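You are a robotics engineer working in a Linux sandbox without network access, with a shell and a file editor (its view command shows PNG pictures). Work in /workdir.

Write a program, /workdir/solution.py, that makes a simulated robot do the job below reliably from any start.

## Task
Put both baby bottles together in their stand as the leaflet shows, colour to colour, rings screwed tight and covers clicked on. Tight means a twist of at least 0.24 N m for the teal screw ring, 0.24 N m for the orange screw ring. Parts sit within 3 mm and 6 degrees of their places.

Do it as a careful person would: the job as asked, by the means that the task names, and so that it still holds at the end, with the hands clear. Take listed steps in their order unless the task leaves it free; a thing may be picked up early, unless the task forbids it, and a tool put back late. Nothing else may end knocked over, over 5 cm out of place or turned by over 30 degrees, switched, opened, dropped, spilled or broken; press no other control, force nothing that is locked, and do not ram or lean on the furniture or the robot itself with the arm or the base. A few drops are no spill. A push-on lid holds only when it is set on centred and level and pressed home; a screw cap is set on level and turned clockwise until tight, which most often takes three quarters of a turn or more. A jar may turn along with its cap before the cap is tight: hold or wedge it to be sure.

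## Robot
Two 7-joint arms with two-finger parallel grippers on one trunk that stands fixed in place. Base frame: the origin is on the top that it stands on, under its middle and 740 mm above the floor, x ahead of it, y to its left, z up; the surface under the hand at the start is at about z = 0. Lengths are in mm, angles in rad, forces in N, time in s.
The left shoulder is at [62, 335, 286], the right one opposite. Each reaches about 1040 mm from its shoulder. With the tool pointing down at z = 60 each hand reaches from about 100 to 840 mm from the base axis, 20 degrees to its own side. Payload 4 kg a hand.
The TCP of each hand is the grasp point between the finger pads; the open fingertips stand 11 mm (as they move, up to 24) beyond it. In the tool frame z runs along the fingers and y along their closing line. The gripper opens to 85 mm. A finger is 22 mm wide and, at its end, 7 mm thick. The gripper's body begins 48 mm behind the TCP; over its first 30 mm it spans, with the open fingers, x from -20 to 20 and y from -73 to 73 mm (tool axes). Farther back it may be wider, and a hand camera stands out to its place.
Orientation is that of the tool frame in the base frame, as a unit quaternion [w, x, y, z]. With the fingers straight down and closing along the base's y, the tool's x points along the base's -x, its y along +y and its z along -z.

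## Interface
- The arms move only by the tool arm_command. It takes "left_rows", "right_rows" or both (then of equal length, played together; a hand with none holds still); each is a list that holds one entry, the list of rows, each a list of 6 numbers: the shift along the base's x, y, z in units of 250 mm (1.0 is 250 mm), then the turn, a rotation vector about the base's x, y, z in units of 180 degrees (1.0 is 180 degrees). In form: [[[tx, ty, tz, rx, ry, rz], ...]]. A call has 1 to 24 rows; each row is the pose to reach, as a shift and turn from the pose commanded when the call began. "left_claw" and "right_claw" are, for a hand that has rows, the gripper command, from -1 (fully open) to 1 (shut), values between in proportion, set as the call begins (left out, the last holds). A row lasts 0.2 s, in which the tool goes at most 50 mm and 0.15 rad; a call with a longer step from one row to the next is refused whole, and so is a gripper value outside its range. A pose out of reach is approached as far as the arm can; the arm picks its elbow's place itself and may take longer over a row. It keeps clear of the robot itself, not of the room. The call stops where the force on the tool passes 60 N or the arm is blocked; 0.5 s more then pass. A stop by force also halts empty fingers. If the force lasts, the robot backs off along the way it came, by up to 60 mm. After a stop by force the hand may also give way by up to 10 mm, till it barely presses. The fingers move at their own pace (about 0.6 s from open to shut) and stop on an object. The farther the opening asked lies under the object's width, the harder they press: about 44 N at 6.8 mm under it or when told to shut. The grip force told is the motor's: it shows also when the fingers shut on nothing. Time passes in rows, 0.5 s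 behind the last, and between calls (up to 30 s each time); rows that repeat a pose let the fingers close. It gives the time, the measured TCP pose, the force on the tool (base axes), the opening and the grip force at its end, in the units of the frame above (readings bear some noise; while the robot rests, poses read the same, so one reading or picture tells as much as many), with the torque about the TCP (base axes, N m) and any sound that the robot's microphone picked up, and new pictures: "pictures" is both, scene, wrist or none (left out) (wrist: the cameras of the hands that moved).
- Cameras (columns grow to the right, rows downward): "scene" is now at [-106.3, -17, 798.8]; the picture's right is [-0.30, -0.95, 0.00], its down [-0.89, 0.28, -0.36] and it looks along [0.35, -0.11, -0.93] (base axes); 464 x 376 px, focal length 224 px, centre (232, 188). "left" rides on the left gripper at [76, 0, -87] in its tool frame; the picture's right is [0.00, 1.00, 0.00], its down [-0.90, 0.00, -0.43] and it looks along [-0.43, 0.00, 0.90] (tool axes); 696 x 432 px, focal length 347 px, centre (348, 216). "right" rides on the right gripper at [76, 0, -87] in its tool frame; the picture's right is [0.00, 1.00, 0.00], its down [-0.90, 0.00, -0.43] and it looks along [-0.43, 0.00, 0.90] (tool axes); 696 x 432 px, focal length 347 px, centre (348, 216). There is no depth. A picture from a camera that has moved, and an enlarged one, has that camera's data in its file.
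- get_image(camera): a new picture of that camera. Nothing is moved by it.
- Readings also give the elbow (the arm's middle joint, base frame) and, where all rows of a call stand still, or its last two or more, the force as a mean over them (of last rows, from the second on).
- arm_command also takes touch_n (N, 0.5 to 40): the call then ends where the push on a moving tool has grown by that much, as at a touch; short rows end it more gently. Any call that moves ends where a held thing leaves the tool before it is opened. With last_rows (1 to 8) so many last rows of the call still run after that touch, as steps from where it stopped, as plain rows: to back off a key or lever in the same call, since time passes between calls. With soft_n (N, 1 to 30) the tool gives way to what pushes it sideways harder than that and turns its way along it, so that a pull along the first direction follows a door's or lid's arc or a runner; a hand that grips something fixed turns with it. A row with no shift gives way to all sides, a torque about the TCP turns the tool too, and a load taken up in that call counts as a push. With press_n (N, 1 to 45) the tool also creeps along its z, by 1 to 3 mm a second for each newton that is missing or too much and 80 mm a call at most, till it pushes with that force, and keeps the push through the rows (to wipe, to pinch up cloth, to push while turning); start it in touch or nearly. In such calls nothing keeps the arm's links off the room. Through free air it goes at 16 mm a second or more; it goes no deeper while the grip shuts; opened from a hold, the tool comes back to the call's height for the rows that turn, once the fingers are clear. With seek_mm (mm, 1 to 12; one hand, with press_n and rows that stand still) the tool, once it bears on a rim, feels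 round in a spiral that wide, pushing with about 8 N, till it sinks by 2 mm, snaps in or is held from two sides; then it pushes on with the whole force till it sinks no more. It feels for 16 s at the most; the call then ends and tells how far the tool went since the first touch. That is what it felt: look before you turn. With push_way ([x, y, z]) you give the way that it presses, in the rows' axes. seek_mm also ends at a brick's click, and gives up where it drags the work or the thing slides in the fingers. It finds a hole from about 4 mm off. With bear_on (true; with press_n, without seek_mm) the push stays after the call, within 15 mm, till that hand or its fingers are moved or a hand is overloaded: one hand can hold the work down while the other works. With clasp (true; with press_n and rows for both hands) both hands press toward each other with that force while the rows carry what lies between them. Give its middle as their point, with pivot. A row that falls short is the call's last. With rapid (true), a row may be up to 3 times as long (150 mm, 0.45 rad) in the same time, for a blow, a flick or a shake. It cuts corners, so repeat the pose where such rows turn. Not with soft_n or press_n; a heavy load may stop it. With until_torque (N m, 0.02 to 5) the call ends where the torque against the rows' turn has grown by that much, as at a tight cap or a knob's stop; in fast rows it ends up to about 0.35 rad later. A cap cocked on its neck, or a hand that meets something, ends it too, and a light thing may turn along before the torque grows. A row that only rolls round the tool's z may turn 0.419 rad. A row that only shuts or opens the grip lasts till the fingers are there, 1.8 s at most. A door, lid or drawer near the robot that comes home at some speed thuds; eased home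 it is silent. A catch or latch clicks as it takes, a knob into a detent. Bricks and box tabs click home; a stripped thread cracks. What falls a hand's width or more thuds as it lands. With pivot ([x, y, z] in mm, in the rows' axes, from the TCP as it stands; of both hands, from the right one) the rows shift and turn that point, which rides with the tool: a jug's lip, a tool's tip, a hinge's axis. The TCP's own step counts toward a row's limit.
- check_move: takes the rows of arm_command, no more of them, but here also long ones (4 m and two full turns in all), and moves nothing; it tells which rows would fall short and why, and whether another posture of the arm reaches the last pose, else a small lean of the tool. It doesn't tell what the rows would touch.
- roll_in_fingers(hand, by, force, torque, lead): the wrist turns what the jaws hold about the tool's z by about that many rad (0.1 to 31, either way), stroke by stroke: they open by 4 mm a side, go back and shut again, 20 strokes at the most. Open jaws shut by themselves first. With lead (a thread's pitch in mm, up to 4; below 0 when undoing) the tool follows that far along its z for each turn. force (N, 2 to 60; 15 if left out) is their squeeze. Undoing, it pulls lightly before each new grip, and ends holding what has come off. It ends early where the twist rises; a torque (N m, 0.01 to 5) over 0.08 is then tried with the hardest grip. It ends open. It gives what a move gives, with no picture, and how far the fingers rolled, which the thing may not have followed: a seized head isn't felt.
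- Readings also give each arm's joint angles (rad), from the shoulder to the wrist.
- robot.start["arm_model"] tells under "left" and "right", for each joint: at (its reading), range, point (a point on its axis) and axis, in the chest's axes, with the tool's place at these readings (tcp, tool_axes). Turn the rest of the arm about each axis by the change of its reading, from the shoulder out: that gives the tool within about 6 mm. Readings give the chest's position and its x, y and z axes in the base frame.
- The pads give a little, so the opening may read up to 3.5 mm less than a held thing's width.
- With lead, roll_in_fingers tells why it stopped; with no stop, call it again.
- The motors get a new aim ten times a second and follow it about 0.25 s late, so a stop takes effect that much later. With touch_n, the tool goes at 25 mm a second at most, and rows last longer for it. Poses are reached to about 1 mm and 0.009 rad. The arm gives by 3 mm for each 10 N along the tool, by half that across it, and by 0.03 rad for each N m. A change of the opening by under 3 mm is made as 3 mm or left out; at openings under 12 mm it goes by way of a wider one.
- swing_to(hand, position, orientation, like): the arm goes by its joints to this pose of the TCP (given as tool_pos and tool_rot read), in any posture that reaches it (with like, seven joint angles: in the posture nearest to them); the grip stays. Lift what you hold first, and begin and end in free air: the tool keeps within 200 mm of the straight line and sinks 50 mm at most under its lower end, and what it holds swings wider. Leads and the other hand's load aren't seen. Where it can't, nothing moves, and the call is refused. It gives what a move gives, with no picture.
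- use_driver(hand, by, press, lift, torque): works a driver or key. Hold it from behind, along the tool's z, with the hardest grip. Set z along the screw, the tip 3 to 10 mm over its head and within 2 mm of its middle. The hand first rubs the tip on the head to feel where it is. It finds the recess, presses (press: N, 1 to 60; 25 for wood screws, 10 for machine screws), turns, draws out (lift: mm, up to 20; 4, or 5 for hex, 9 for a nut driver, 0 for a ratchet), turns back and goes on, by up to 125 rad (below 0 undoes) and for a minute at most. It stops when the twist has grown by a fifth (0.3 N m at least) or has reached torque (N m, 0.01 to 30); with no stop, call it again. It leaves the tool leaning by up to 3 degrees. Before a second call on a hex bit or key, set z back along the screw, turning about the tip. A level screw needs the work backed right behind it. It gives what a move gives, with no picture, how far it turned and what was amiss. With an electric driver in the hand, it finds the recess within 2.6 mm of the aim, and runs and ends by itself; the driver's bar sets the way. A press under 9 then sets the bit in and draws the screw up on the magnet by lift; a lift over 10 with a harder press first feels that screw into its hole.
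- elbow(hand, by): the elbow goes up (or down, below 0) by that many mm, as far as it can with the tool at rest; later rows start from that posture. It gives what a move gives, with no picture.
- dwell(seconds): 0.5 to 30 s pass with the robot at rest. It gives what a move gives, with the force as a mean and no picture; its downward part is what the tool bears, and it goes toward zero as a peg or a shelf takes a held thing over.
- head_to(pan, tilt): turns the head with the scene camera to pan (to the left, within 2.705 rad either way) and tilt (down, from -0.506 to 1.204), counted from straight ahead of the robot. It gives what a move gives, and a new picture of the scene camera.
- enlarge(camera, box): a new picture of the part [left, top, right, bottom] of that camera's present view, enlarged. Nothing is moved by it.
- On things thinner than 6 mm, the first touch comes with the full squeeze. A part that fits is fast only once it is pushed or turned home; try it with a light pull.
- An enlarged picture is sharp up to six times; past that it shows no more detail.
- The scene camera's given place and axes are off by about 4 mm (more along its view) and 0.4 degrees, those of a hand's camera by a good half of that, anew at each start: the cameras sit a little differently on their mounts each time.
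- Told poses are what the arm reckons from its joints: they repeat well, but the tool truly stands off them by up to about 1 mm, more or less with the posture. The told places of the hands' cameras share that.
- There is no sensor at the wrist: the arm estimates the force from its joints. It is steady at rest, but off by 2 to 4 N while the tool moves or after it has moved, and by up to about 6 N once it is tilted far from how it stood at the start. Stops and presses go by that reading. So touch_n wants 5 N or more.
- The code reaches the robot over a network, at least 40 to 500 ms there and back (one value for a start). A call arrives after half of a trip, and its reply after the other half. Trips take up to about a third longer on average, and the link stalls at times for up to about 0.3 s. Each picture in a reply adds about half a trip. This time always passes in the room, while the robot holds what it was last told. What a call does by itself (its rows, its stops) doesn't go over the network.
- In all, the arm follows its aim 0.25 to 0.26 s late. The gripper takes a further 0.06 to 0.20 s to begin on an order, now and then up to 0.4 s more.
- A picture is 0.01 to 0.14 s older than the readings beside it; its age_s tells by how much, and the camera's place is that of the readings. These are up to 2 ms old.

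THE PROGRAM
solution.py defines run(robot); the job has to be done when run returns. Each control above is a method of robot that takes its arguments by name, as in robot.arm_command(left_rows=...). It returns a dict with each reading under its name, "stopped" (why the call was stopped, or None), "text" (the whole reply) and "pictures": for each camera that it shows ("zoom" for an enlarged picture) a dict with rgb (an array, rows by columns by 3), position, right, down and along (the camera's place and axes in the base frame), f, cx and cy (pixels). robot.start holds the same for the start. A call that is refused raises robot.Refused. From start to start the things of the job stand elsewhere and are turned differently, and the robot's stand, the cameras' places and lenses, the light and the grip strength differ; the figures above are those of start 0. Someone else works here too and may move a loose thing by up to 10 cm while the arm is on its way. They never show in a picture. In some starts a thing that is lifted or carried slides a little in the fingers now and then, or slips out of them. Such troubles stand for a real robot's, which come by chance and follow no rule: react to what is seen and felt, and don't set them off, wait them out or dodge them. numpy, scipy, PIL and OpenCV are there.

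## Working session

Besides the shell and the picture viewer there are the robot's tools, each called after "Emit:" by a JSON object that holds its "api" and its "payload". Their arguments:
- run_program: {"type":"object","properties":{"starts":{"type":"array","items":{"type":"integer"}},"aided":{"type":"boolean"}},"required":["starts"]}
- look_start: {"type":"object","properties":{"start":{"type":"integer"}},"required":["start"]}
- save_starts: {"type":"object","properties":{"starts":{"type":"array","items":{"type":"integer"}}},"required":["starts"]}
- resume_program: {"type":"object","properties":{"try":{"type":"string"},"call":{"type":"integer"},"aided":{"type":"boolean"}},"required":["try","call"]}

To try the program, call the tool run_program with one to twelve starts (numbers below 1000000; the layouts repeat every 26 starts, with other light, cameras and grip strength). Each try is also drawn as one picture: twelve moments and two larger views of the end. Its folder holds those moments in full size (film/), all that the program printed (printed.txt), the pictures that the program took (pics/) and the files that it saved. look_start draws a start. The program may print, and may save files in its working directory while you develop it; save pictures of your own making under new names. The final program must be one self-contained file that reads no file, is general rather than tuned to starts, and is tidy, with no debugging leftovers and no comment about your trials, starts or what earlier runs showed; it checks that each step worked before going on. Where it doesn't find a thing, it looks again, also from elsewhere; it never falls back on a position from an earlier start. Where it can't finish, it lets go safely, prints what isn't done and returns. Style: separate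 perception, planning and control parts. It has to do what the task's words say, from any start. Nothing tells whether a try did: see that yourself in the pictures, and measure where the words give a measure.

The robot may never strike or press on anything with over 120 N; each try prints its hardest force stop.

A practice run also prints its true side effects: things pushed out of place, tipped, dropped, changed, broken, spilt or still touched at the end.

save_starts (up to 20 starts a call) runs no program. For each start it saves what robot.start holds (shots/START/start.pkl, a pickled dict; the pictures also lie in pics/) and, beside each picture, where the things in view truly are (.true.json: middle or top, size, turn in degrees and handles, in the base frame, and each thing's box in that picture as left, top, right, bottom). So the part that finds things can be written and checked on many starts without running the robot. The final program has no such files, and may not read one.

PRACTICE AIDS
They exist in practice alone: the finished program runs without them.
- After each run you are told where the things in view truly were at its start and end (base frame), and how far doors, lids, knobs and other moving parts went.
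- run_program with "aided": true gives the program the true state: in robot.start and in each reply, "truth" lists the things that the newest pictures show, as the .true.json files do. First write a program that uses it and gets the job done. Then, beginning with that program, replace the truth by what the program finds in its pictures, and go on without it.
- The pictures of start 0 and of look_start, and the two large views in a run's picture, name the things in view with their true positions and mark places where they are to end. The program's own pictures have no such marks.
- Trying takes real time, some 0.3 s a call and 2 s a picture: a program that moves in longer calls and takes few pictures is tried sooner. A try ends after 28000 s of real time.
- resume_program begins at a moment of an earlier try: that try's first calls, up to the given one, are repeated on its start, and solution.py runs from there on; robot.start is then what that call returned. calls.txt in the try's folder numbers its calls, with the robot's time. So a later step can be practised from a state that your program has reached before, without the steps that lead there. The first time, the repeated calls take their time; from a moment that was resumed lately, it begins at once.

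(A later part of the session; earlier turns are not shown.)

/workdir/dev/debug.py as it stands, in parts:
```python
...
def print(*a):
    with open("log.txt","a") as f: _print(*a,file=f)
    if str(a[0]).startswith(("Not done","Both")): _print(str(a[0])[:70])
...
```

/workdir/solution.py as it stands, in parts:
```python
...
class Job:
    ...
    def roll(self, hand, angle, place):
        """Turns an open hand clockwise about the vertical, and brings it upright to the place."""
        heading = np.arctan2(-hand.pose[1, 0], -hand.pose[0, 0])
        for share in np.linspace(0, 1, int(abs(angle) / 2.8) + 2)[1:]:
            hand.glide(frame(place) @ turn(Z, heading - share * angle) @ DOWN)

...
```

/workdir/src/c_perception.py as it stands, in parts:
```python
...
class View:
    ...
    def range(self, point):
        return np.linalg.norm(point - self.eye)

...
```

View /workdir/view/v.png

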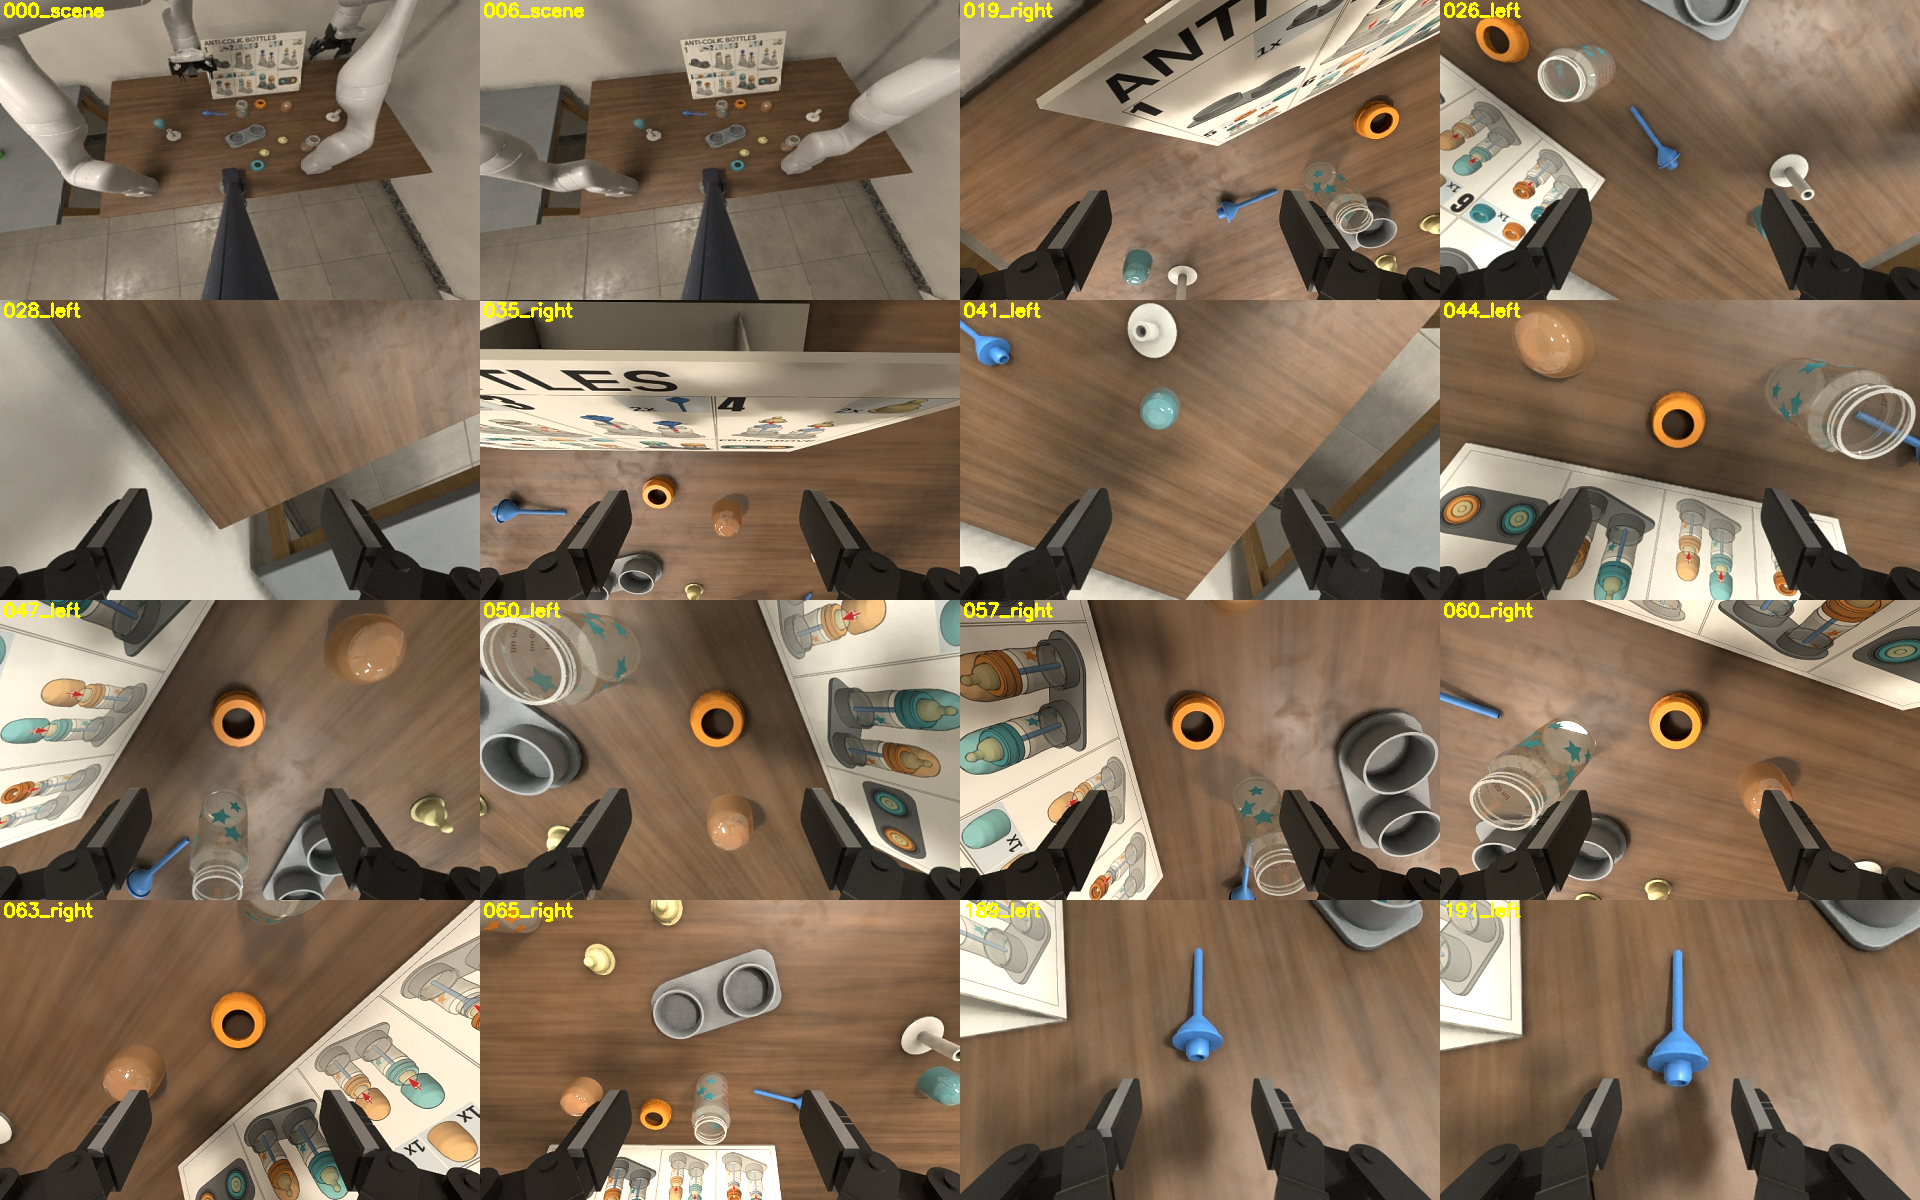

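```bash
cd /workdir; ls runs/042_start275/pics | grep png | tr '\n' ' '; echo; awk '$2>329 && $2<1240' runs/042_start275/calls.txt | awk '{if($4!=p){printf "\n%s %s %s",$1,$2,$4; n=1} else {printf "+"}; p=$4}' | tr '\n' ';' | cut -c1-5000
```

```text
34
000_left.png 000_right.png 000_scene.png 006_scene.png 007_zoom.png 008_zoom.png 009_zoom.png 010_zoom.png 011_zoom.png 012_zoom.png 016_left.png 019_left.png 022_left.png 028_right.png 031_right.png 034_right.png 038_right.png 042_right.png 044_right.png 053_right.png 055_right.png 058_right.png 060_right.png 067_right.png 072_right.png 074_right.png 083_right.png 085_right.png 087_right.png 092_right.png 099_right.png 1005_right.png 1007_right.png 1013_right.png 1015_right.png 1017_right.png 1021_right.png 1026_right.png 1030_right.png 108_left.png 110_left.png 118_left.png 128_left.png 130_left.png 136_left.png 141_left.png 143_left.png 148_left.png 153_left.png 155_left.png 162_left.png 171_right.png 173_right.png 180_right.png 182_right.png 184_right.png 188_right.png 197_right.png 202_right.png 204_right.png 211_right.png 214_right.png 216_right.png 220_right.png 228_right.png 234_right.png 236_right.png 242_right.png 244_right.png 246_right.png 249_right.png 255_right.png 261_right.png 304_right.png 312_left.png 522_right.png 555_right.png 565_left.png 765_right.png 801_right.png 811_left.png 855_right.png 858_right.png 863_right.png 866_right.png 868_right.png 870_right.png 875_right.png 879_right.png 917_left.png 927_right.png 966_right.png 968_right.png 975_right.png 977_right.png 979_right.png 984_right.png 991_right.png 996_right.png 
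;197 332.9 arm_command;198 336.6 swing_to+;200 338.7 get_image;201 340.1 arm_command;202 340.3 get_image;203 342.7 arm_command+++;207 348.2 get_image;208 351.7 swing_to;209 351.8 get_image;210 353.9 arm_command;211 354.0 get_image;212 355.2 arm_command+;214 357.7 get_image;215 358.9 arm_command++++;220 365.9 get_image;221 367.3 arm_command++;224 372.6 swing_to;225 372.7 get_image;226 375.8 arm_command++++++++++++++++++++++++++++++;257 447.0 swing_to++++++;264 462.8 get_image;265 464.4 arm_command++++;270 475.0 swing_to+;272 478.0 get_image;273 479.7 arm_command+++;277 486.4 dwell+++;281 491.6 arm_command++;284 495.0 dwell++;287 498.1 arm_command;288 499.3 dwell++;291 502.6 arm_command;292 503.8 dwell++;295 507.1 arm_command;296 508.2 dwell++++++++++;307 521.5 arm_command++++;312 527.7 dwell++;315 530.9 arm_command;316 532.0 dwell++;319 535.2 arm_command;320 536.4 dwell++;323 539.5 arm_command;324 540.7 dwell++++++++++;335 553.9 arm_command+++++;341 561.2 dwell++;344 564.4 arm_command;345 565.5 dwell++;348 568.7 arm_command;349 569.9 dwell++;352 573.2 arm_command;353 574.3 dwell++++++++++;364 587.5 arm_command+++++;370 594.5 dwell++;373 597.7 arm_command;374 598.9 dwell++;377 602.0 arm_command;378 603.2 dwell++;381 606.4 arm_command;382 607.6 dwell++++++++++;393 620.7 arm_command+++++;399 627.9 dwell++;402 631.1 arm_command;403 632.2 dwell++;406 635.4 arm_command;407 636.5 dwell++;410 639.7 arm_command;411 640.9 dwell++++++++++;422 654.1 arm_command+++++;428 661.4 dwell++;431 664.5 arm_command;432 665.7 dwell++;435 668.9 arm_command;436 670.1 dwell++;439 673.2 arm_command;440 674.4 dwell++++++++++;451 687.6 arm_command+++++;457 697.5 swing_to+;459 701.0 arm_command++;462 709.7 swing_to++++++;469 729.7 arm_command+;471 734.1 swing_to+;473 737.4 get_image;474 740.5 arm_command+++++++++++++++++++++++++++;502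 802.2 swing_to++;505 807.4 get_image;506 809.0 arm_command+++++;512 822.7 swing_to+;514 827.2 get_image;515 828.9 arm_command+++;519 835.6 dwell+++;523 840.6 arm_command++;526 843.8 dwell++;529 847.0 arm_command;530 848.1 dwell++;533 851.3 arm_command;534 852.4 dwell++;537 855.6 arm_command;538 856.8 dwell++++++++++;549 869.9 arm_command++++;554 876.1 dwell++;557 879.3 arm_command;558 880.4 dwell++;561 883.6 arm_command;562 884.8 dwell++;565 888.0 arm_command;566 889.2 dwell++++++++++;577 902.3 arm_command+++++;583 909.7 dwell++;586 912.9 arm_command;587 914.0 dwell++;590 917.2 arm_command;591 918.4 dwell++;594 921.6 arm_command;595 922.7 dwell++++++++++;606 935.8 arm_command+++++;612 943.3 dwell++;615 946.5 arm_command;616 947.6 dwell++;619 950.8 arm_command;620 952.0 dwell++;623 955.2 arm_command;624 956.4 dwell++++++++++;635 969.6 arm_command+++++;641 976.8 dwell++;644 980.0 arm_command;645 981.2 dwell++;648 984.3 arm_command;649 985.5 dwell++;652 988.6 arm_command;653 989.8 dwell++++++++++;664 1003.1 arm_command++++;669 1009.7 dwell++;672 1012.9 arm_command;673 1014.0 dwell++;676 1017.2 arm_command;677 1018.4 dwell++;680 1021.6 arm_command;681 1022.8 dwell++++++++++;692 1035.8 arm_command++++;697 1044.8 swing_to+;699 1048.9 arm_command++;702 1055.0 swing_to++;705 1064.2 arm_command+;707 1068.5 swing_to+;709 1071.5 get_image;710 1074.6 arm_command+++++++++++++++++++++++++++;738 1138.5 swing_to+++++;744 1154.4 get_image;745 1156.0 arm_command++++++;752 1168.7 swing_to+;754 1171.1 get_image;755 1172.8 arm_command++;758 1178.4 dwell+++;762 1184.3 arm_command++;765 1187.6 dwell++;768 1190.8 arm_command;769 1191.9 dwell++++++++++;780 1205.0 arm_command++;783 1210.3 swing_to+;785 1214.8 arm_command++;788 1224.7 swing_to+++++
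```

```bash
cd /workdir; python - <<'E'
import cv2,numpy as np
L=['249_right','255_right','261_right','304_right','312_left','522_right','555_right','565_left','765_right','801_right','811_left','855_right']
ims=[]
for n in L:
    im=cv2.imread(f'/workdir/runs/042_start275/pics/{n}.png')[20:400,118:578]
    im=np.clip(im*(110/im.mean()),0,255).astype(np.uint8)
    cv2.putText(im,n,(3,16),0,0.6,(0,255,255),2); ims.append(im)
while len(ims)%4: ims.append(ims[0]*0)
cv2.imwrite('/workdir/view/v.png',np.vstack([np.hstack(ims[i:i+4]) for i in range(0,len(ims),4)]))
E
grep -n "SWEEP\|RING_TIGHT\|RING_LEDGE\|LEAD" src/*.py | head -30; sed -n '/def screw/,/def torque/p' src/e_control.py; sed -n '/def torque/,$p' src/e_control.py
```

```text
src/b_shapes.py:57:RING_TIGHT = 100.4  # height of a ring that is screwed home
src/b_shapes.py:58:RING_LEDGE = 8.5
src/b_shapes.py:59:LEAD = 4 / (2 * np.pi)  # how far a ring runs down its thread for each radian
src/c_perception.py:585:                poses = [seat] + [frame([*seat[:2, 3], RING_TIGHT])] * (thing.kind == "ring")
src/d_planning.py:10:SWEEP = 0.24  # how far a ring is turned in one stroke while the other hand holds the bottle
src/d_planning.py:669:                twists = self.reaches(side, self.space(side, hold.there, close=stack), ring, steep, on_ring, SWEEP)
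src/f_job.py:63:            if part.pose[2, 3] > RING_TIGHT + 2:
src/f_job.py:433:        hand, tool = self.come_over(ring, RING_LEDGE, 48.4, 64)
src/f_job.py:437:        needed = (start - RING_TIGHT) / LEAD + 1.5
src/f_job.py:438:        while turned < needed or (turned < 18 and ring.pose[2, 3] > RING_TIGHT + 1):
src/f_job.py:455:            ring.pose = frame([*ring.pose[:2, 3], np.clip(start - min(sunk, turned * LEAD), RING_TIGHT, start)])
src/f_job.py:462:        if ring.pose[2, 3] > RING_TIGHT + 2:
src/f_job.py:503:                        if turner.twist(SWEEP / 4, ring.pose[:3, 3]) or holder.torque(3) - idle > 2.2 * TIGHT:
    def screw(self, angle, force, centre):
        """Turns the tool clockwise about the vertical through centre while it presses down."""
        count = int(angle / 0.14) + 1
        share = np.arange(1, count + 1)[:, None] / count
        drift = np.clip((centre - self.pose[:3, 3]) * (1, 1, 0), -2, 2)
        return self.command(np.minimum(3 * share, 1) * drift, -share * angle * Z, press_n=force)

    def twist(self, angle, centre):
        """Turns the tool clockwise by a small angle about the vertical through centre."""
        return self.command([ORIGIN], [-angle * Z], pivot=((centre - self.pose[:3, 3]) * (1, 1, 0)).tolist())

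    def torque(self, count):
    def torque(self, count):
        """The clockwise torque on the tool at rest, seen from above. Between two hands it pulses: its peaks count."""
        readings = [-self.link.call("dwell", seconds=0.5)[f"{self.side}_torque"][2] for _ in range(count)]
        return np.percentile(readings, 85)

    def ease_off(self, force):
        """Rises after a press, which leaves the arm's aim below the tool."""
        self.command([(6 + 0.8 * force) * Z] * 2, np.zeros((2, 3)))
```

View /workdir/view/v.png

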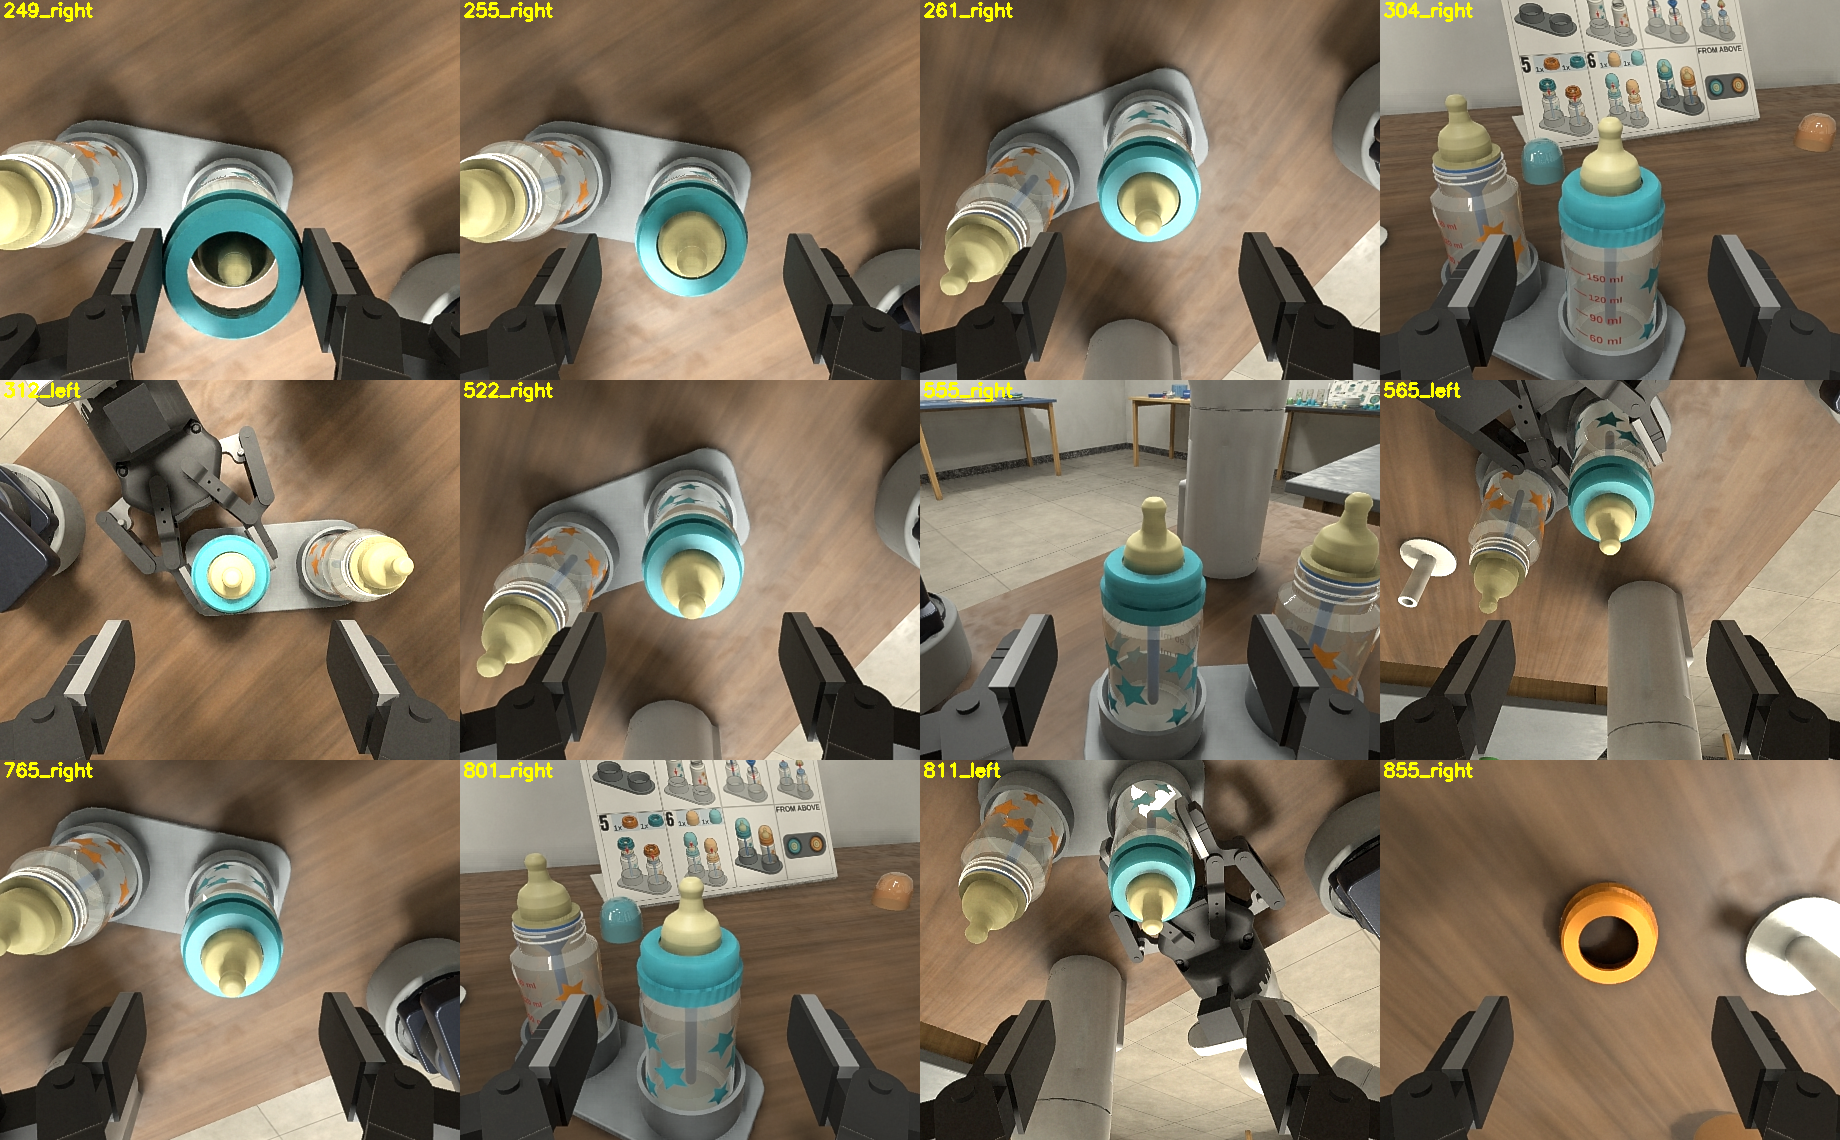

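```bash
cd /workdir; sed -n 1,200p src/e_control.py | sed -n '/class Link/,/def screw/p'; sed -n 270,312p runs/042_start275/calls.txt | tr '\n' ';'; sed -n '/def twisting/,/return/p' src/d_planning.py; sed -n '/def reaches/,/def twisting/p' src/d_planning.py
```

```text
class Link:
    """The robot's controls, with its latest readings and what its microphone picked up."""

    def __init__(self, robot):
        self.robot, self.readings, self.heard = robot, dict(robot.start), []

    def call(self, control, **arguments):
        try:
            reply = getattr(self.robot, control)(**arguments)
        except self.robot.Refused as refusal:
            raise Refusal(f"{control} was refused: {refusal}") from refusal
        self.readings.update(reply)
        self.heard += [str(reply["heard"])] if reply.get("heard") else []
        return reply

    def picture(self, camera, window=None):
        if window is None:
            return self.call("get_image", camera=camera)["pictures"][camera]
        return self.call("enlarge", camera=camera, box=[int(edge) for edge in window])["pictures"]["zoom"]


class Hand:
    """Moves one arm and its fingers."""

    def __init__(self, link, side, arm):
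        self.link, self.side, self.arm = link, side, arm
        self.load = None  # the thing in the fingers
        self.hold = None  # its pose in the tool frame

    def reading(self, name):
        return np.array(self.link.readings[f"{self.side}_{name}"], float)

    @property
    def pose(self):
        return frame(self.reading("tool_pos"), Rotation.from_quat(np.roll(self.reading("tool_rot"), -1)).as_matrix())

    @property
    def joints(self):
        return self.reading("joint angles")

    @property
    def width(self):
        return float(self.reading("width"))

    @property
    def grips(self):
        return self.reading("grip_force") > 1.5 and self.width > 3

    def balls(self):
        return hand_balls(self.width, self.load and Thing(self.load.kind, self.hold))

    def command(self, shifts, turns, **options):
        """Plays rows of shifts and rotation vectors. Gives why they were stopped, or None."""
        rows = np.c_[np.asarray(shifts) / 250, np.asarray(turns) / np.pi].tolist()
        reply = self.link.call("arm_command", **{f"{self.side}_rows": [rows]}, **options)
        return reply["stopped"] if "touch_n" in options else self.checked(reply)

    def checked(self, reply):
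        stopped = reply["stopped"]
        if stopped and self.load and "left the tool" in stopped:
            raise Trouble(f"the {self.load} slipped out of the {self.side} hand")
        return stopped

    def glide(self, goal, step=30, touch=None):
        """Moves the tool in a straight line. With touch it ends early at that force, and says whether it did."""
        shift = goal[:3, 3] - self.pose[:3, 3]
        twist = Rotation.from_matrix(goal[:3, :3] @ self.pose[:3, :3].T).as_rotvec()
        count = int(max(np.linalg.norm(shift) / step, np.linalg.norm(twist) / 0.14)) + 1
        share = np.minimum(np.arange(1, min(count, 23) + 2) / count, 1)[:, None]
        stopped = self.command(share * shift, share * twist, **({"touch_n": touch} if touch else {}))
        if stopped and touch and "as much as was asked" in stopped:
            return True
        if stopped and "left the tool" not in stopped:
            raise Trouble(stopped)
        if stopped or count > 23 or 5 < distance(self.pose, goal) < 0.5 * np.linalg.norm(shift):
            return self.glide(goal, step, touch)
        if distance(self.pose, goal) > 5:
            raise Trouble(f"the {self.side} hand fell short by {distance(self.pose, goal):.0f} mm")
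        return False

    def settle(self, goal):
        """Moves to a pose and takes out what is left of the error."""
        for _ in range(2):
            if distance(self.pose, goal) > 0.5 or np.abs(self.pose - goal)[:3, :3].max() > 0.01:
                self.glide(goal)

    def swing(self, q, halvings=4):
        """Goes to a posture by the joints. A swing that is refused is made in two."""
        goal = self.arm.forward(q)[0][0]
        orientation = np.roll(Rotation.from_matrix(goal[:3, :3]).as_quat(), 1)
        try:
            stopped = self.checked(self.link.call("swing_to", hand=self.side, position=goal[:3, 3].tolist(),
                                                  orientation=orientation.tolist(), like=q.tolist()))
        except Refusal:
            if not halvings:
                raise
            self.swing((self.joints + q) / 2, halvings - 1)
            return self.swing(q, halvings - 1)
        if stopped or distance(self.pose, goal) > 15:
            raise Trouble(stopped or f"the {self.side} arm did not arrive")

    def grip(self, opening):
        """Drives the fingers to an opening, and waits until they stand."""
        for _ in range(3):
            before = self.width
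            self.command(np.zeros((3, 3)), np.zeros((3, 3)), **{f"{self.side}_claw": float(1 - opening / 42.5)})
            if abs(self.width - opening) < 0.5 or abs(self.width - before) < 0.4:
                break

    def press(self, force, rows=5):
        return self.command(np.zeros((rows, 3)), np.zeros((rows, 3)), press_n=force, push_way=[0, 0, -1])

    def screw(self, angle, force, centre):
270 475.0 s swing_to;271 477.9 s swing_to;272 478.0 s get_image;273 479.7 s arm_command;274 483.2 s arm_command;275 484.2 s arm_command;276 485.3 s arm_command;277 486.4 s dwell;278 487.6 s dwell;279 488.8 s dwell;280 489.9 s dwell;281 491.6 s arm_command;282 493.0 s arm_command;283 493.8 s arm_command;284 495.0 s dwell;285 496.1 s dwell;286 497.3 s dwell;287 498.1 s arm_command;288 499.3 s dwell;289 500.5 s dwell;290 501.6 s dwell;291 502.6 s arm_command;292 503.8 s dwell;293 505.0 s dwell;294 506.1 s dwell;295 507.1 s arm_command;296 508.2 s dwell;297 509.4 s dwell;298 510.6 s dwell;299 511.7 s dwell;300 512.9 s dwell;301 514.1 s dwell;302 515.2 s dwell;303 516.4 s dwell;304 517.5 s dwell;305 518.7 s dwell;306 519.9 s dwell;307 521.5 s arm_command;308 522.8 s arm_command;309 524.4 s arm_command;310 525.7 s arm_command;311 526.5 s arm_command;312 527.7 s dwell;    def twisting(self, bottle, ring):
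        """Ways for one hand to hold a mounted bottle from the side, and for the other to twist its ring; or None."""
        fit, stack = FITTINGS["ring"], self.world.mounted(ring.well)
        flat, steep = (1.5, 1.3, 1.1, 0.9, -1.1, -0.9), (0, 0.4, -0.4, 0.8, 1.2)
        on_bottle = frame(56 * Z) @ turn(Y, flat) @ DOWN @ frame(-6 * Z)
        on_ring = np.array([pinch(fit.grip_at, fit.width, lean) for lean in steep])
        holds = [hold for side in self.arms
                 for hold in self.reaches(side, self.free_space(side, close=[bottle]), bottle, flat, on_bottle, 0)]
        pairs, tried = [], []
        for hold in sorted(holds, key=lambda hold: hold.cost + self.rng.random()):
            if not any(hold.side == other.side and np.allclose(hold.poses[0], other.poses[0]) for other in tried):
                tried.append(hold)
                side = self.other(hold.side)
                twists = self.reaches(side, self.space(side, hold.there, close=stack), ring, steep, on_ring, SWEEP)
                pairs += [(hold, twist) for twist in twists]
            if pairs and len(tried) >= 4:
                break
        return min(pairs, key=lambda pair: pair[0].cost + pair[1].cost + 0.5 * self.rng.random(), default=None)
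    def reaches(self, side, space, thing, leans, tools, sweep):
        """Ways in to grasps of a mounted thing, from which the hand can also turn it clockwise by the sweep."""
        centre, hand = frame(thing.pose[:3, 3]), hand_balls(70)
        tools = centre @ (turn(Z, SPINS) @ tools[:, None]).reshape(-1, 4, 4)
        near = backed(tools, 62)
        far, swept = moved(near, 50 * Z), centre @ turn(Z, -sweep) @ np.linalg.inv(centre) @ tools
        ways = [[], [(swept, hand)], [(near, hand), (far, hand)]]
        index, cost, (there, _, outside) = space.options(tools, hand, ways)
        cost = cost + self.effort(side, outside) + 1.5 * np.abs(np.repeat(leans, len(SPINS)) - leans[0])[index]
        return [Reach(side, [far[i], near[i], tools[i]], *rest) for i, *rest in zip(index, outside, there, cost)]

    def twisting(self, bottle, ring):
```

```bash
cd /workdir; cp solution.py dev/solution_v2_clean.py; cp -r src dev/src_042
cat > dev/probe_twist.py <<'E'
import numpy as np
from scipy.spatial.transform import Rotation
def run(robot):
    R=dict(robot.start)
    def rot(s): return Rotation.from_quat(np.roll(R[s+'_tool_rot'],-1))
    r0={s:rot(s) for s in ('left','right')}; p0={s:np.array(R[s+'_tool_pos']) for s in r0}
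    def show(tag):
        print(tag, R.get('stopped'), R.get('heard'), *[f"| {s[0]} dp{np.round(np.array(R[s+'_tool_pos'])-p0[s],1)} dr{np.round((rot(s)*r0[s].inv()).as_rotvec(),3)} F{np.round(R[s+'_ft_force'],1)} T{np.round(R[s+'_torque'],2)} w{R[s+'_width']} g{R[s+'_grip_force']}" for s in r0])
    def call(name,**k):
        R.update(getattr(robot,name)(**k))
    for s in r0: print(s,p0[s],r0[s].as_matrix().round(2).tolist(),R[s+'_joint angles'])
    for _ in range(4): call('dwell',seconds=0.5); show('idle')
    Z=[[[0]*6]*3]
    for _ in range(2): call('arm_command',left_rows=Z,left_claw=1.0); show('grip')
    for _ in range(2): call('dwell',seconds=0.5); show('  dwell')
    for i in range(6):
        call('arm_command',left_rows=[[[0,0,0,0,0,-0.06/np.pi]]],pictures='wrist' if i in (0,3,5) else 'none'); show('twist')
        for _ in range(3): call('dwell',seconds=0.5); show('  dwell')
        if i in (0,3,5): robot.get_image(camera='right')
E
cp dev/probe_twist.py solution.py
```

```text
(no output)
```

Emit:
{"api": "resume_program", "payload": {"try": "042_start275", "call": 276, "aided": true}}

```text
start 275: the program ran to its end; ended at 521 s after 35 calls; force stops 0; side effects: fb bottle teal is still touched; fb ring teal is still touched; picture: runs/043_start275/film.png
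truly, at the start (base frame, mm): bottle stand middle [196.0, 142.0, 17.0], turned 50.0 degrees; teal star bottle middle [430.0, -158.0, 53.0], turned -109.0 degrees; vent tube middle [412.0, 245.0, 12.0], turned 180.0 degrees; bottle teat middle [356.0, 211.0, 18.0], turned 93.0 degrees; orange star bottle middle [262.0, -50.0, 53.0], turned -156.0 degrees; vent tube middle [120.0, -196.0, 12.0], turned 38.0 degrees; bottle teat middle [302.0, -263.0, 18.0], turned -17.0 degrees; teal screw ring middle [260.0, -144.0, 10.0], turned 36.0 degrees; teal bottle cover middle [429.0, 125.0, 24.0], turned -134.0 degrees; orange screw ring middle [409.0, -477.0, 10.0], turned 122.0 degrees; orange bottle cover middle [426.0, -283.0, 24.0], turned -136.0 degrees; bottle leaflet middle [623.0, -60.0, 133.0], turned -83.0 degrees; tube holder middle [325.0, 310.0, 33.0], turned -180.0 degrees; tube holder middle [325.0, -410.0, 33.0], turned -180.0 degrees
truly, at the end (base frame, mm): bottle stand middle [196.0, 142.0, 17.0], turned 50.0 degrees; teal star bottle middle [165.0, 104.0, 60.0], turned -123.0 degrees; vent tube middle [166.0, 104.0, 74.0], turned -148.0 degrees; bottle teat middle [166.0, 104.0, 133.0], turned 59.0 degrees; orange star bottle middle [227.0, 178.0, 61.0], turned -144.0 degrees; vent tube middle [226.0, 177.0, 75.0], turned -31.0 degrees; bottle teat middle [227.0, 177.0, 134.0], turned 116.0 degrees; teal screw ring middle [165.0, 104.0, 110.0], turned -91.0 degrees; teal bottle cover middle [429.0, 125.0, 24.0], turned -134.0 degrees; orange screw ring middle [409.0, -477.0, 10.0], turned 122.0 degrees; orange bottle cover middle [426.0, -283.0, 24.0], turned -136.0 degrees; tube holder middle [325.0, 310.0, 33.0], turned -180.0 degrees
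.008 -0.002 -0.223] F[ 0.7 -1.3  1.6] T[0.16 0.21 0.85] w52.1 g26.5 | r dp[ 0.9 -0.5 -0.4] dr[-0.001  0.    -0.02 ] F[ 4.4  2.3 -2.1] T[-0.26 -0.43 -0.69] w53.5 g28.9
  dwell None None | l dp[ 0.1 -0.2 -0.4] dr[-0.006 -0.002 -0.225] F[ 0.6 -1.   1.7] T[0.06 0.28 0.73] w52.1 g26.7 | r dp[ 0.8 -0.7 -0.4] dr[ 0.001  0.    -0.019] F[ 4.4  2.1 -2. ] T[-0.17 -0.52 -0.56] w53.5 g29.2
  dwell None None | l dp[ 0.1 -0.2 -0.4] dr[-0.008 -0.001 -0.226] F[ 0.3 -1.3  1.4] T[0.17 0.25 0.84] w52.1 g26.9 | r dp[ 0.7 -0.7 -0.4] dr[ 0.001  0.001 -0.018] F[ 4.5  2.1 -1.8] T[-0.28 -0.45 -0.67] w53.5 g28.5
  dwell None None | l dp[ 0.1 -0.2 -0.4] dr[-0.008 -0.001 -0.226] F[ 0.2 -1.5  1.6] T[0.21 0.21 0.82] w52.1 g27.3 | r dp[ 0.7 -0.7 -0.4] dr[ 0.001  0.001 -0.016] F[ 4.4  2.1 -1.7] T[-0.32 -0.37 -0.66] w53.5 g28.9
twist None None | l dp[-0.1  0.2 -0.5] dr[-0.001 -0.003 -0.278] F[0.3 0.1 0.6] T[0.23 0.29 0.96] w52.5 g27.2 | r dp[ 1.  -1.  -0.5] dr[ 0.001  0.    -0.024] F[ 3.5  2.2 -1.4] T[-0.35 -0.61 -1.13] w53.5 g28.6
  dwell None None | l dp[-0.4  0.2 -0.2] dr[-0.001 -0.002 -0.281] F[1.  0.1 0.5] T[0.17 0.43 0.93] w52.5 g27.8 | r dp[ 0.7 -1.1 -0.4] dr[ 0.    -0.003 -0.024] F[ 3.5  2.1 -2.1] T[-0.26 -0.67 -1.07] w53.5 g28.5
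  dwell None None | l dp[-0.4  0.2 -0.2] dr[-0.003 -0.002 -0.28 ] F[ 0.7 -0.1  0.4] T[0.26 0.34 0.96] w52.5 g27.6 | r dp[ 0.7 -1.1 -0.4] dr[ 0.    -0.001 -0.024] F[ 3.4  2.2 -1.9] T[-0.37 -0.56 -1.1 ] w53.5 g29.1
  dwell None None | l dp[-0.4  0.2 -0.2] dr[-0.003 -0.001 -0.283] F[ 0.6 -0.2  0.5] T[0.28 0.32 0.94] w52.5 g27.7 | r dp[ 0.7 -1.2 -0.4] dr[ 0.    -0.001 -0.024] F[ 3.5  2.2 -1.9] T[-0.38 -0.54 -1.07] w53.5 g29.3
twist None None | l dp[ 0.   0.5 -0.5] dr[-0.003  0.001 -0.342] F[-0.5  1.7  0.6] T[0.26 0.35 0.89] w52.7 g27.9 | r dp[ 1.4 -1.8 -0.2] dr[ 0.002 -0.    -0.026] F[ 4.7  0.7 -1.5] T[-0.15 -0.38 -1.09] w53.5 g28.8
  dwell None None | l dp[-0.1  0.6 -0.5] dr[-0.003  0.001 -0.342] F[-0.4  1.9  0.8] T[0.2  0.46 0.86] w52.7 g27.8 | r dp[ 1.3 -1.8 -0.2] dr[ 0.002 -0.    -0.023] F[ 4.5  0.6 -1.7] T[-0.13 -0.48 -1.03] w53.5 g29.1
  dwell None None | l dp[-0.1  0.6 -0.5] dr[-0.003  0.001 -0.342] F[-0.6  1.7  0.6] T[0.25 0.36 0.82] w52.7 g28.2 | r dp[ 1.3 -1.8 -0.2] dr[ 0.002 -0.003 -0.023] F[ 4.6  0.7 -1.4] T[-0.14 -0.36 -0.98] w53.5 g28.4
  dwell None None | l dp[-0.1  0.6 -0.5] dr[-0.003  0.001 -0.342] F[-0.6  1.7  0.6] T[0.31 0.35 0.86] w52.7 g27.6 | r dp[ 1.3 -1.8 -0.2] dr[ 0.002 -0.003 -0.023] F[ 4.7  0.6 -1.4] T[-0.23 -0.33 -1.02] w53.5 g29.0
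```

```bash
cd /workdir; cp dev/solution_v2_clean.py solution.py; cat runs/043_start275/printed.txt | cut -c1-260
```

```text
left [164.4 105.7 125. ] [[-0.65, 0.71, -0.28], [0.65, 0.71, 0.28], [0.39, 0.0, -0.92]] [0.415, 0.621, -0.86, 2.053, 0.319, 1.065, 2.452]
right [157.7 107.5  64.1] [[0.07, -0.26, 0.96], [-0.02, -0.97, -0.26], [1.0, -0.0, -0.07]] [2.361, 1.538, 0.826, 1.318, 0.314, 1.405, -2.274]
idle None None | l dp[0.  0.1 0.1] dr[0. 0. 0.] F[1.1 0.  2.1] T[-0.06  0.23  0.2 ] w70.3 g0.2 | r dp[0. 0. 0.] dr[0. 0. 0.] F[ 2.7  2.3 -4.8] T[-0.29 -0.58 -0.32] w53.5 g28.7
idle None None | l dp[0.  0.1 0.1] dr[0. 0. 0.] F[ 1.1 -0.1  2.2] T[-0.05  0.22  0.2 ] w70.3 g0.0 | r dp[0. 0. 0.] dr[0. 0. 0.] F[ 2.6  2.4 -4.7] T[-0.28 -0.55 -0.36] w53.5 g28.7
idle None None | l dp[0.  0.1 0.1] dr[0. 0. 0.] F[1.1 0.  2.1] T[-0.06  0.22  0.2 ] w70.3 g0.0 | r dp[0. 0. 0.] dr[0. 0. 0.] F[ 2.4  2.4 -4.8] T[-0.27 -0.56 -0.35] w53.5 g28.9
idle None None | l dp[0.  0.1 0.1] dr[0. 0. 0.] F[1.2 0.1 2.2] T[-0.08  0.23  0.21] w70.3 g0.1 | r dp[0. 0. 0.] dr[0. 0. 0.] F[ 2.4  2.4 -4.8] T[-0.27 -0.55 -0.34] w53.5 g28.6
grip None None | l dp[0.  0.  0.2] dr[-0.001 -0.002 -0.   ] F[1.  0.1 2.3] T[-0.03  0.17  0.21] w52.7 g28.6 | r dp[0.1 0.  0. ] dr[0. 0. 0.] F[ 2.6  2.3 -4.8] T[-0.31 -0.51 -0.37] w53.5 g28.7
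grip None None | l dp[0.  0.  0.2] dr[-0.001 -0.002 -0.   ] F[1.1 0.1 2.6] T[-0.09  0.26  0.2 ] w52.7 g28.9 | r dp[0.1 0.  0. ] dr[0. 0. 0.] F[ 2.5  2.3 -4.8] T[-0.23 -0.6  -0.35] w53.5 g28.9
  dwell None None | l dp[0.  0.  0.2] dr[-0.001 -0.002 -0.   ] F[1.2 0.  2.6] T[-0.1   0.28  0.19] w52.7 g28.7 | r dp[0.1 0.  0. ] dr[-0.     0.    -0.003] F[ 2.4  2.3 -4.8] T[-0.21 -0.6  -0.35] w53.5 g28.5
  dwell None None | l dp[0.  0.  0.2] dr[-0.001 -0.002 -0.   ] F[0.9 0.  2.2] T[0.01 0.17 0.21] w52.7 g28.8 | r dp[0.1 0.  0. ] dr[-0.     0.    -0.003] F[ 2.5  2.3 -4.8] T[-0.34 -0.5  -0.34] w53.5 g29.8
twist None None | l dp[0.3 0.  0.2] dr[-0.001  0.    -0.048] F[ 0.3 -2.5  1.7] T[0.15 0.18 0.63] w52.7 g28.8 | r dp[ 0.7 -0.3  0. ] dr[-0.002  0.002 -0.016] F[ 2.7  3.8 -5.9] T[-0.44 -0.62 -0.81] w53.5 g28.5
  dwell None None | l dp[0.1 0.1 0.3] dr[-0.001  0.001 -0.051] F[ 0.1 -2.6  1.7] T[0.14 0.23 0.61] w52.7 g28.5 | r dp[ 0.5 -0.1  0. ] dr[-0.002  0.002 -0.013] F[ 2.9  3.8 -5.9] T[-0.41 -0.63 -0.8 ] w53.5 g28.7
  dwell None None | l dp[0.1 0.1 0.3] dr[-0.001  0.001 -0.051] F[ 0.1 -2.6  1.6] T[0.14 0.24 0.59] w52.7 g28.6 | r dp[ 0.5 -0.1  0. ] dr[-0.     0.002 -0.014] F[ 2.9  3.8 -5.9] T[-0.4  -0.65 -0.78] w53.5 g28.9
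  dwell None None | l dp[0.1 0.1 0.3] dr[-0.001  0.001 -0.051] F[-0.1 -2.6  1.6] T[0.19 0.16 0.6 ] w52.7 g29.0 | r dp[ 0.5 -0.1  0. ] dr[-0.     0.002 -0.014] F[ 3.   3.9 -5.9] T[-0.49 -0.57 -0.76] w53.5 g28.4
twist None None | l dp[0.  0.  0.2] dr[-0.002  0.001 -0.119] F[ 1.1 -0.5  2.1] T[0.02 0.36 0.49] w52.5 g28.0 | r dp[ 0.3 -0.1 -0.1] dr[ 0.001 -0.    -0.007] F[ 3.4  2.9 -5.4] T[-0.28 -0.61 -0.73] w53.5 g28.3
  dwell None None | l dp[-0.1  0.   0.2] dr[-0.002  0.001 -0.12 ] F[ 1.1 -0.1  2.2] T[0.02 0.38 0.4 ] w52.5 g27.8 | r dp[ 0.2 -0.2 -0.1] dr[ 0.001 -0.    -0.007] F[ 3.2  2.5 -5.4] T[-0.25 -0.67 -0.66] w53.5 g29.4
  dwell None None | l dp[0.  0.  0.3] dr[-0.002  0.001 -0.12 ] F[1.  0.  2.2] T[0.  0.3 0.3] w52.5 g27.4 | r dp[ 0.3 -0.2 -0.1] dr[ 0.001 -0.003 -0.004] F[ 3.3  2.3 -5.4] T[-0.24 -0.58 -0.54] w53.5 g29.2
  dwell None None | l dp[-0.1  0.   0.3] dr[-0.002  0.001 -0.12 ] F[ 0.5 -0.2  2. ] T[0.25 0.1  0.41] w52.5 g27.7 | r dp[ 0.3 -0.2 -0.1] dr[ 0.001 -0.003 -0.004] F[ 3.4  2.5 -4.6] T[-0.48 -0.43 -0.66] w53.5 g28.7
twist None None | l dp[-0.2 -0.3  0. ] dr[-0.006 -0.001 -0.17 ] F[1.7 0.  1.8] T[0.06 0.18 0.62] w52.1 g26.9 | r dp[ 0.3 -0.6 -0.2] dr[ 0.001 -0.001 -0.013] F[ 3.8  1.8 -2.2] T[-0.29 -0.25 -0.6 ] w53.5 g28.9
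  dwell None None | l dp[-0.3 -0.3 -0.2] dr[-0.007 -0.003 -0.17 ] F[ 1.4 -0.5  1.8] T[0.03 0.27 0.62] w52.1 g26.7 | r dp[ 0.2 -0.6 -0.3] dr[ 0.001 -0.001 -0.01 ] F[ 3.8  1.9 -1.5] T[-0.27 -0.33 -0.62] w53.5 g28.3
  dwell None None | l dp[-0.3 -0.2 -0.2] dr[-0.007 -0.003 -0.17 ] F[ 1.6 -0.5  1.7] T[0.03 0.31 0.6 ] w52.1 g27.1 | r dp[ 0.2 -0.6 -0.3] dr[-0.001 -0.001 -0.011] F[ 3.7  1.8 -1.6] T[-0.27 -0.38 -0.57] w53.5 g28.6
  dwell None None | l dp[-0.3 -0.2 -0.2] dr[-0.007 -0.003 -0.17 ] F[ 1.5 -0.4  1.8] T[0.   0.24 0.58] w52.1 g26.8 | r dp[ 0.2 -0.6 -0.3] dr[-0.001 -0.001 -0.011] F[ 3.9  1.9 -1.4] T[-0.28 -0.31 -0.56] w53.5 g28.6
twist None None | l dp[ 0.3  0.  -0.3] dr[-0.008 -0.002 -0.223] F[ 0.7 -1.3  1.6] T[0.16 0.21 0.85] w52.1 g26.5 | r dp[ 0.9 -0.5 -0.4] dr[-0.001  0.    -0.02 ] F[ 4.4  2.3 -2.1] T[-0.26 -0.43 -0.69] w53.5 g28.9
  dwell None None | l dp[ 0.1 -0.2 -0.4] dr[-0.006 -0.002 -0.225] F[ 0.6 -1.   1.7] T[0.06 0.28 0.73] w52.1 g26.7 | r dp[ 0.8 -0.7 -0.4] dr[ 0.001  0.    -0.019] F[ 4.4  2.1 -2. ] T[-0.17 -0.52 -0.56] w53.5 g29.2
  dwell None None | l dp[ 0.1 -0.2 -0.4] dr[-0.008 -0.001 -0.226] F[ 0.3 -1.3  1.4] T[0.17 0.25 0.84] w52.1 g26.9 | r dp[ 0.7 -0.7 -0.4] dr[ 0.001  0.001 -0.018] F[ 4.5  2.1 -1.8] T[-0.28 -0.45 -0.67] w53.5 g28.5
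  dwell None None | l dp[ 0.1 -0.2 -0.4] dr[-0.008 -0.001 -0.226] F[ 0.2 -1.5  1.6] T[0.21 0.21 0.82] w52.1 g27.3 | r dp[ 0.7 -0.7 -0.4] dr[ 0.001  0.001 -0.016] F[ 4.4  2.1 -1.7] T[-0.32 -0.37 -0.66] w53.5 g28.9
twist None None | l dp[-0.1  0.2 -0.5] dr[-0.001 -0.003 -0.278] F[0.3 0.1 0.6] T[0.23 0.29 0.96] w52.5 g27.2 | r dp[ 1.  -1.  -0.5] dr[ 0.001  0.    -0.024] F[ 3.5  2.2 -1.4] T[-0.35 -0.61 -1.13] w53.5 g28.6
  dwell None None | l dp[-0.4  0.2 -0.2] dr[-0.001 -0.002 -0.281] F[1.  0.1 0.5] T[0.17 0.43 0.93] w52.5 g27.8 | r dp[ 0.7 -1.1 -0.4] dr[ 0.    -0.003 -0.024] F[ 3.5  2.1 -2.1] T[-0.26 -0.67 -1.07] w53.5 g28.5
  dwell None None | l dp[-0.4  0.2 -0.2] dr[-0.003 -0.002 -0.28 ] F[ 0.7 -0.1  0.4] T[0.26 0.34 0.96] w52.5 g27.6 | r dp[ 0.7 -1.1 -0.4] dr[ 0.    -0.001 -0.024] F[ 3.4  2.2 -1.9] T[-0.37 -0.56 -1.1 ] w53.5 g29.1
  dwell None None | l dp[-0.4  0.2 -0.2] dr[-0.003 -0.001 -0.283] F[ 0.6 -0.2  0.5] T[0.28 0.32 0.94] w52.5 g27.7 | r dp[ 0.7 -1.2 -0.4] dr[ 0.    -0.001 -0.024] F[ 3.5  2.2 -1.9] T[-0.38 -0.54 -1.07] w53.5 g29.3
twist None None | l dp[ 0.   0.5 -0.5] dr[-0.003  0.001 -0.342] F[-0.5  1.7  0.6] T[0.26 0.35 0.89] w52.7 g27.9 | r dp[ 1.4 -1.8 -0.2] dr[ 0.002 -0.    -0.026] F[ 4.7  0.7 -1.5] T[-0.15 -0.38 -1.09] w53.5 g28.8
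  dwell None None | l dp[-0.1  0.6 -0.5] dr[-0.003  0.001 -0.342] F[-0.4  1.9  0.8] T[0.2  0.46 0.86] w52.7 g27.8 | r dp[ 1.3 -1.8 -0.2] dr[ 0.002 -0.    -0.023] F[ 4.5  0.6 -1.7] T[-0.13 -0.48 -1.03] w53.5 g29.1
  dwell None None | l dp[-0.1  0.6 -0.5] dr[-0.003  0.001 -0.342] F[-0.6  1.7  0.6] T[0.25 0.36 0.82] w52.7 g28.2 | r dp[ 1.3 -1.8 -0.2] dr[ 0.002 -0.003 -0.023] F[ 4.6  0.7 -1.4] T[-0.14 -0.36 -0.98] w53.5 g28.4
  dwell None None | l dp[-0.1  0.6 -0.5] dr[-0.003  0.001 -0.342] F[-0.6  1.7  0.6] T[0.31 0.35 0.86] w52.7 g27.6 | r dp[ 1.3 -1.8 -0.2] dr[ 0.002 -0.003 -0.023] F[ 4.7  0.6 -1.4] T[-0.23 -0.33 -1.02] w53.5 g29.0
```

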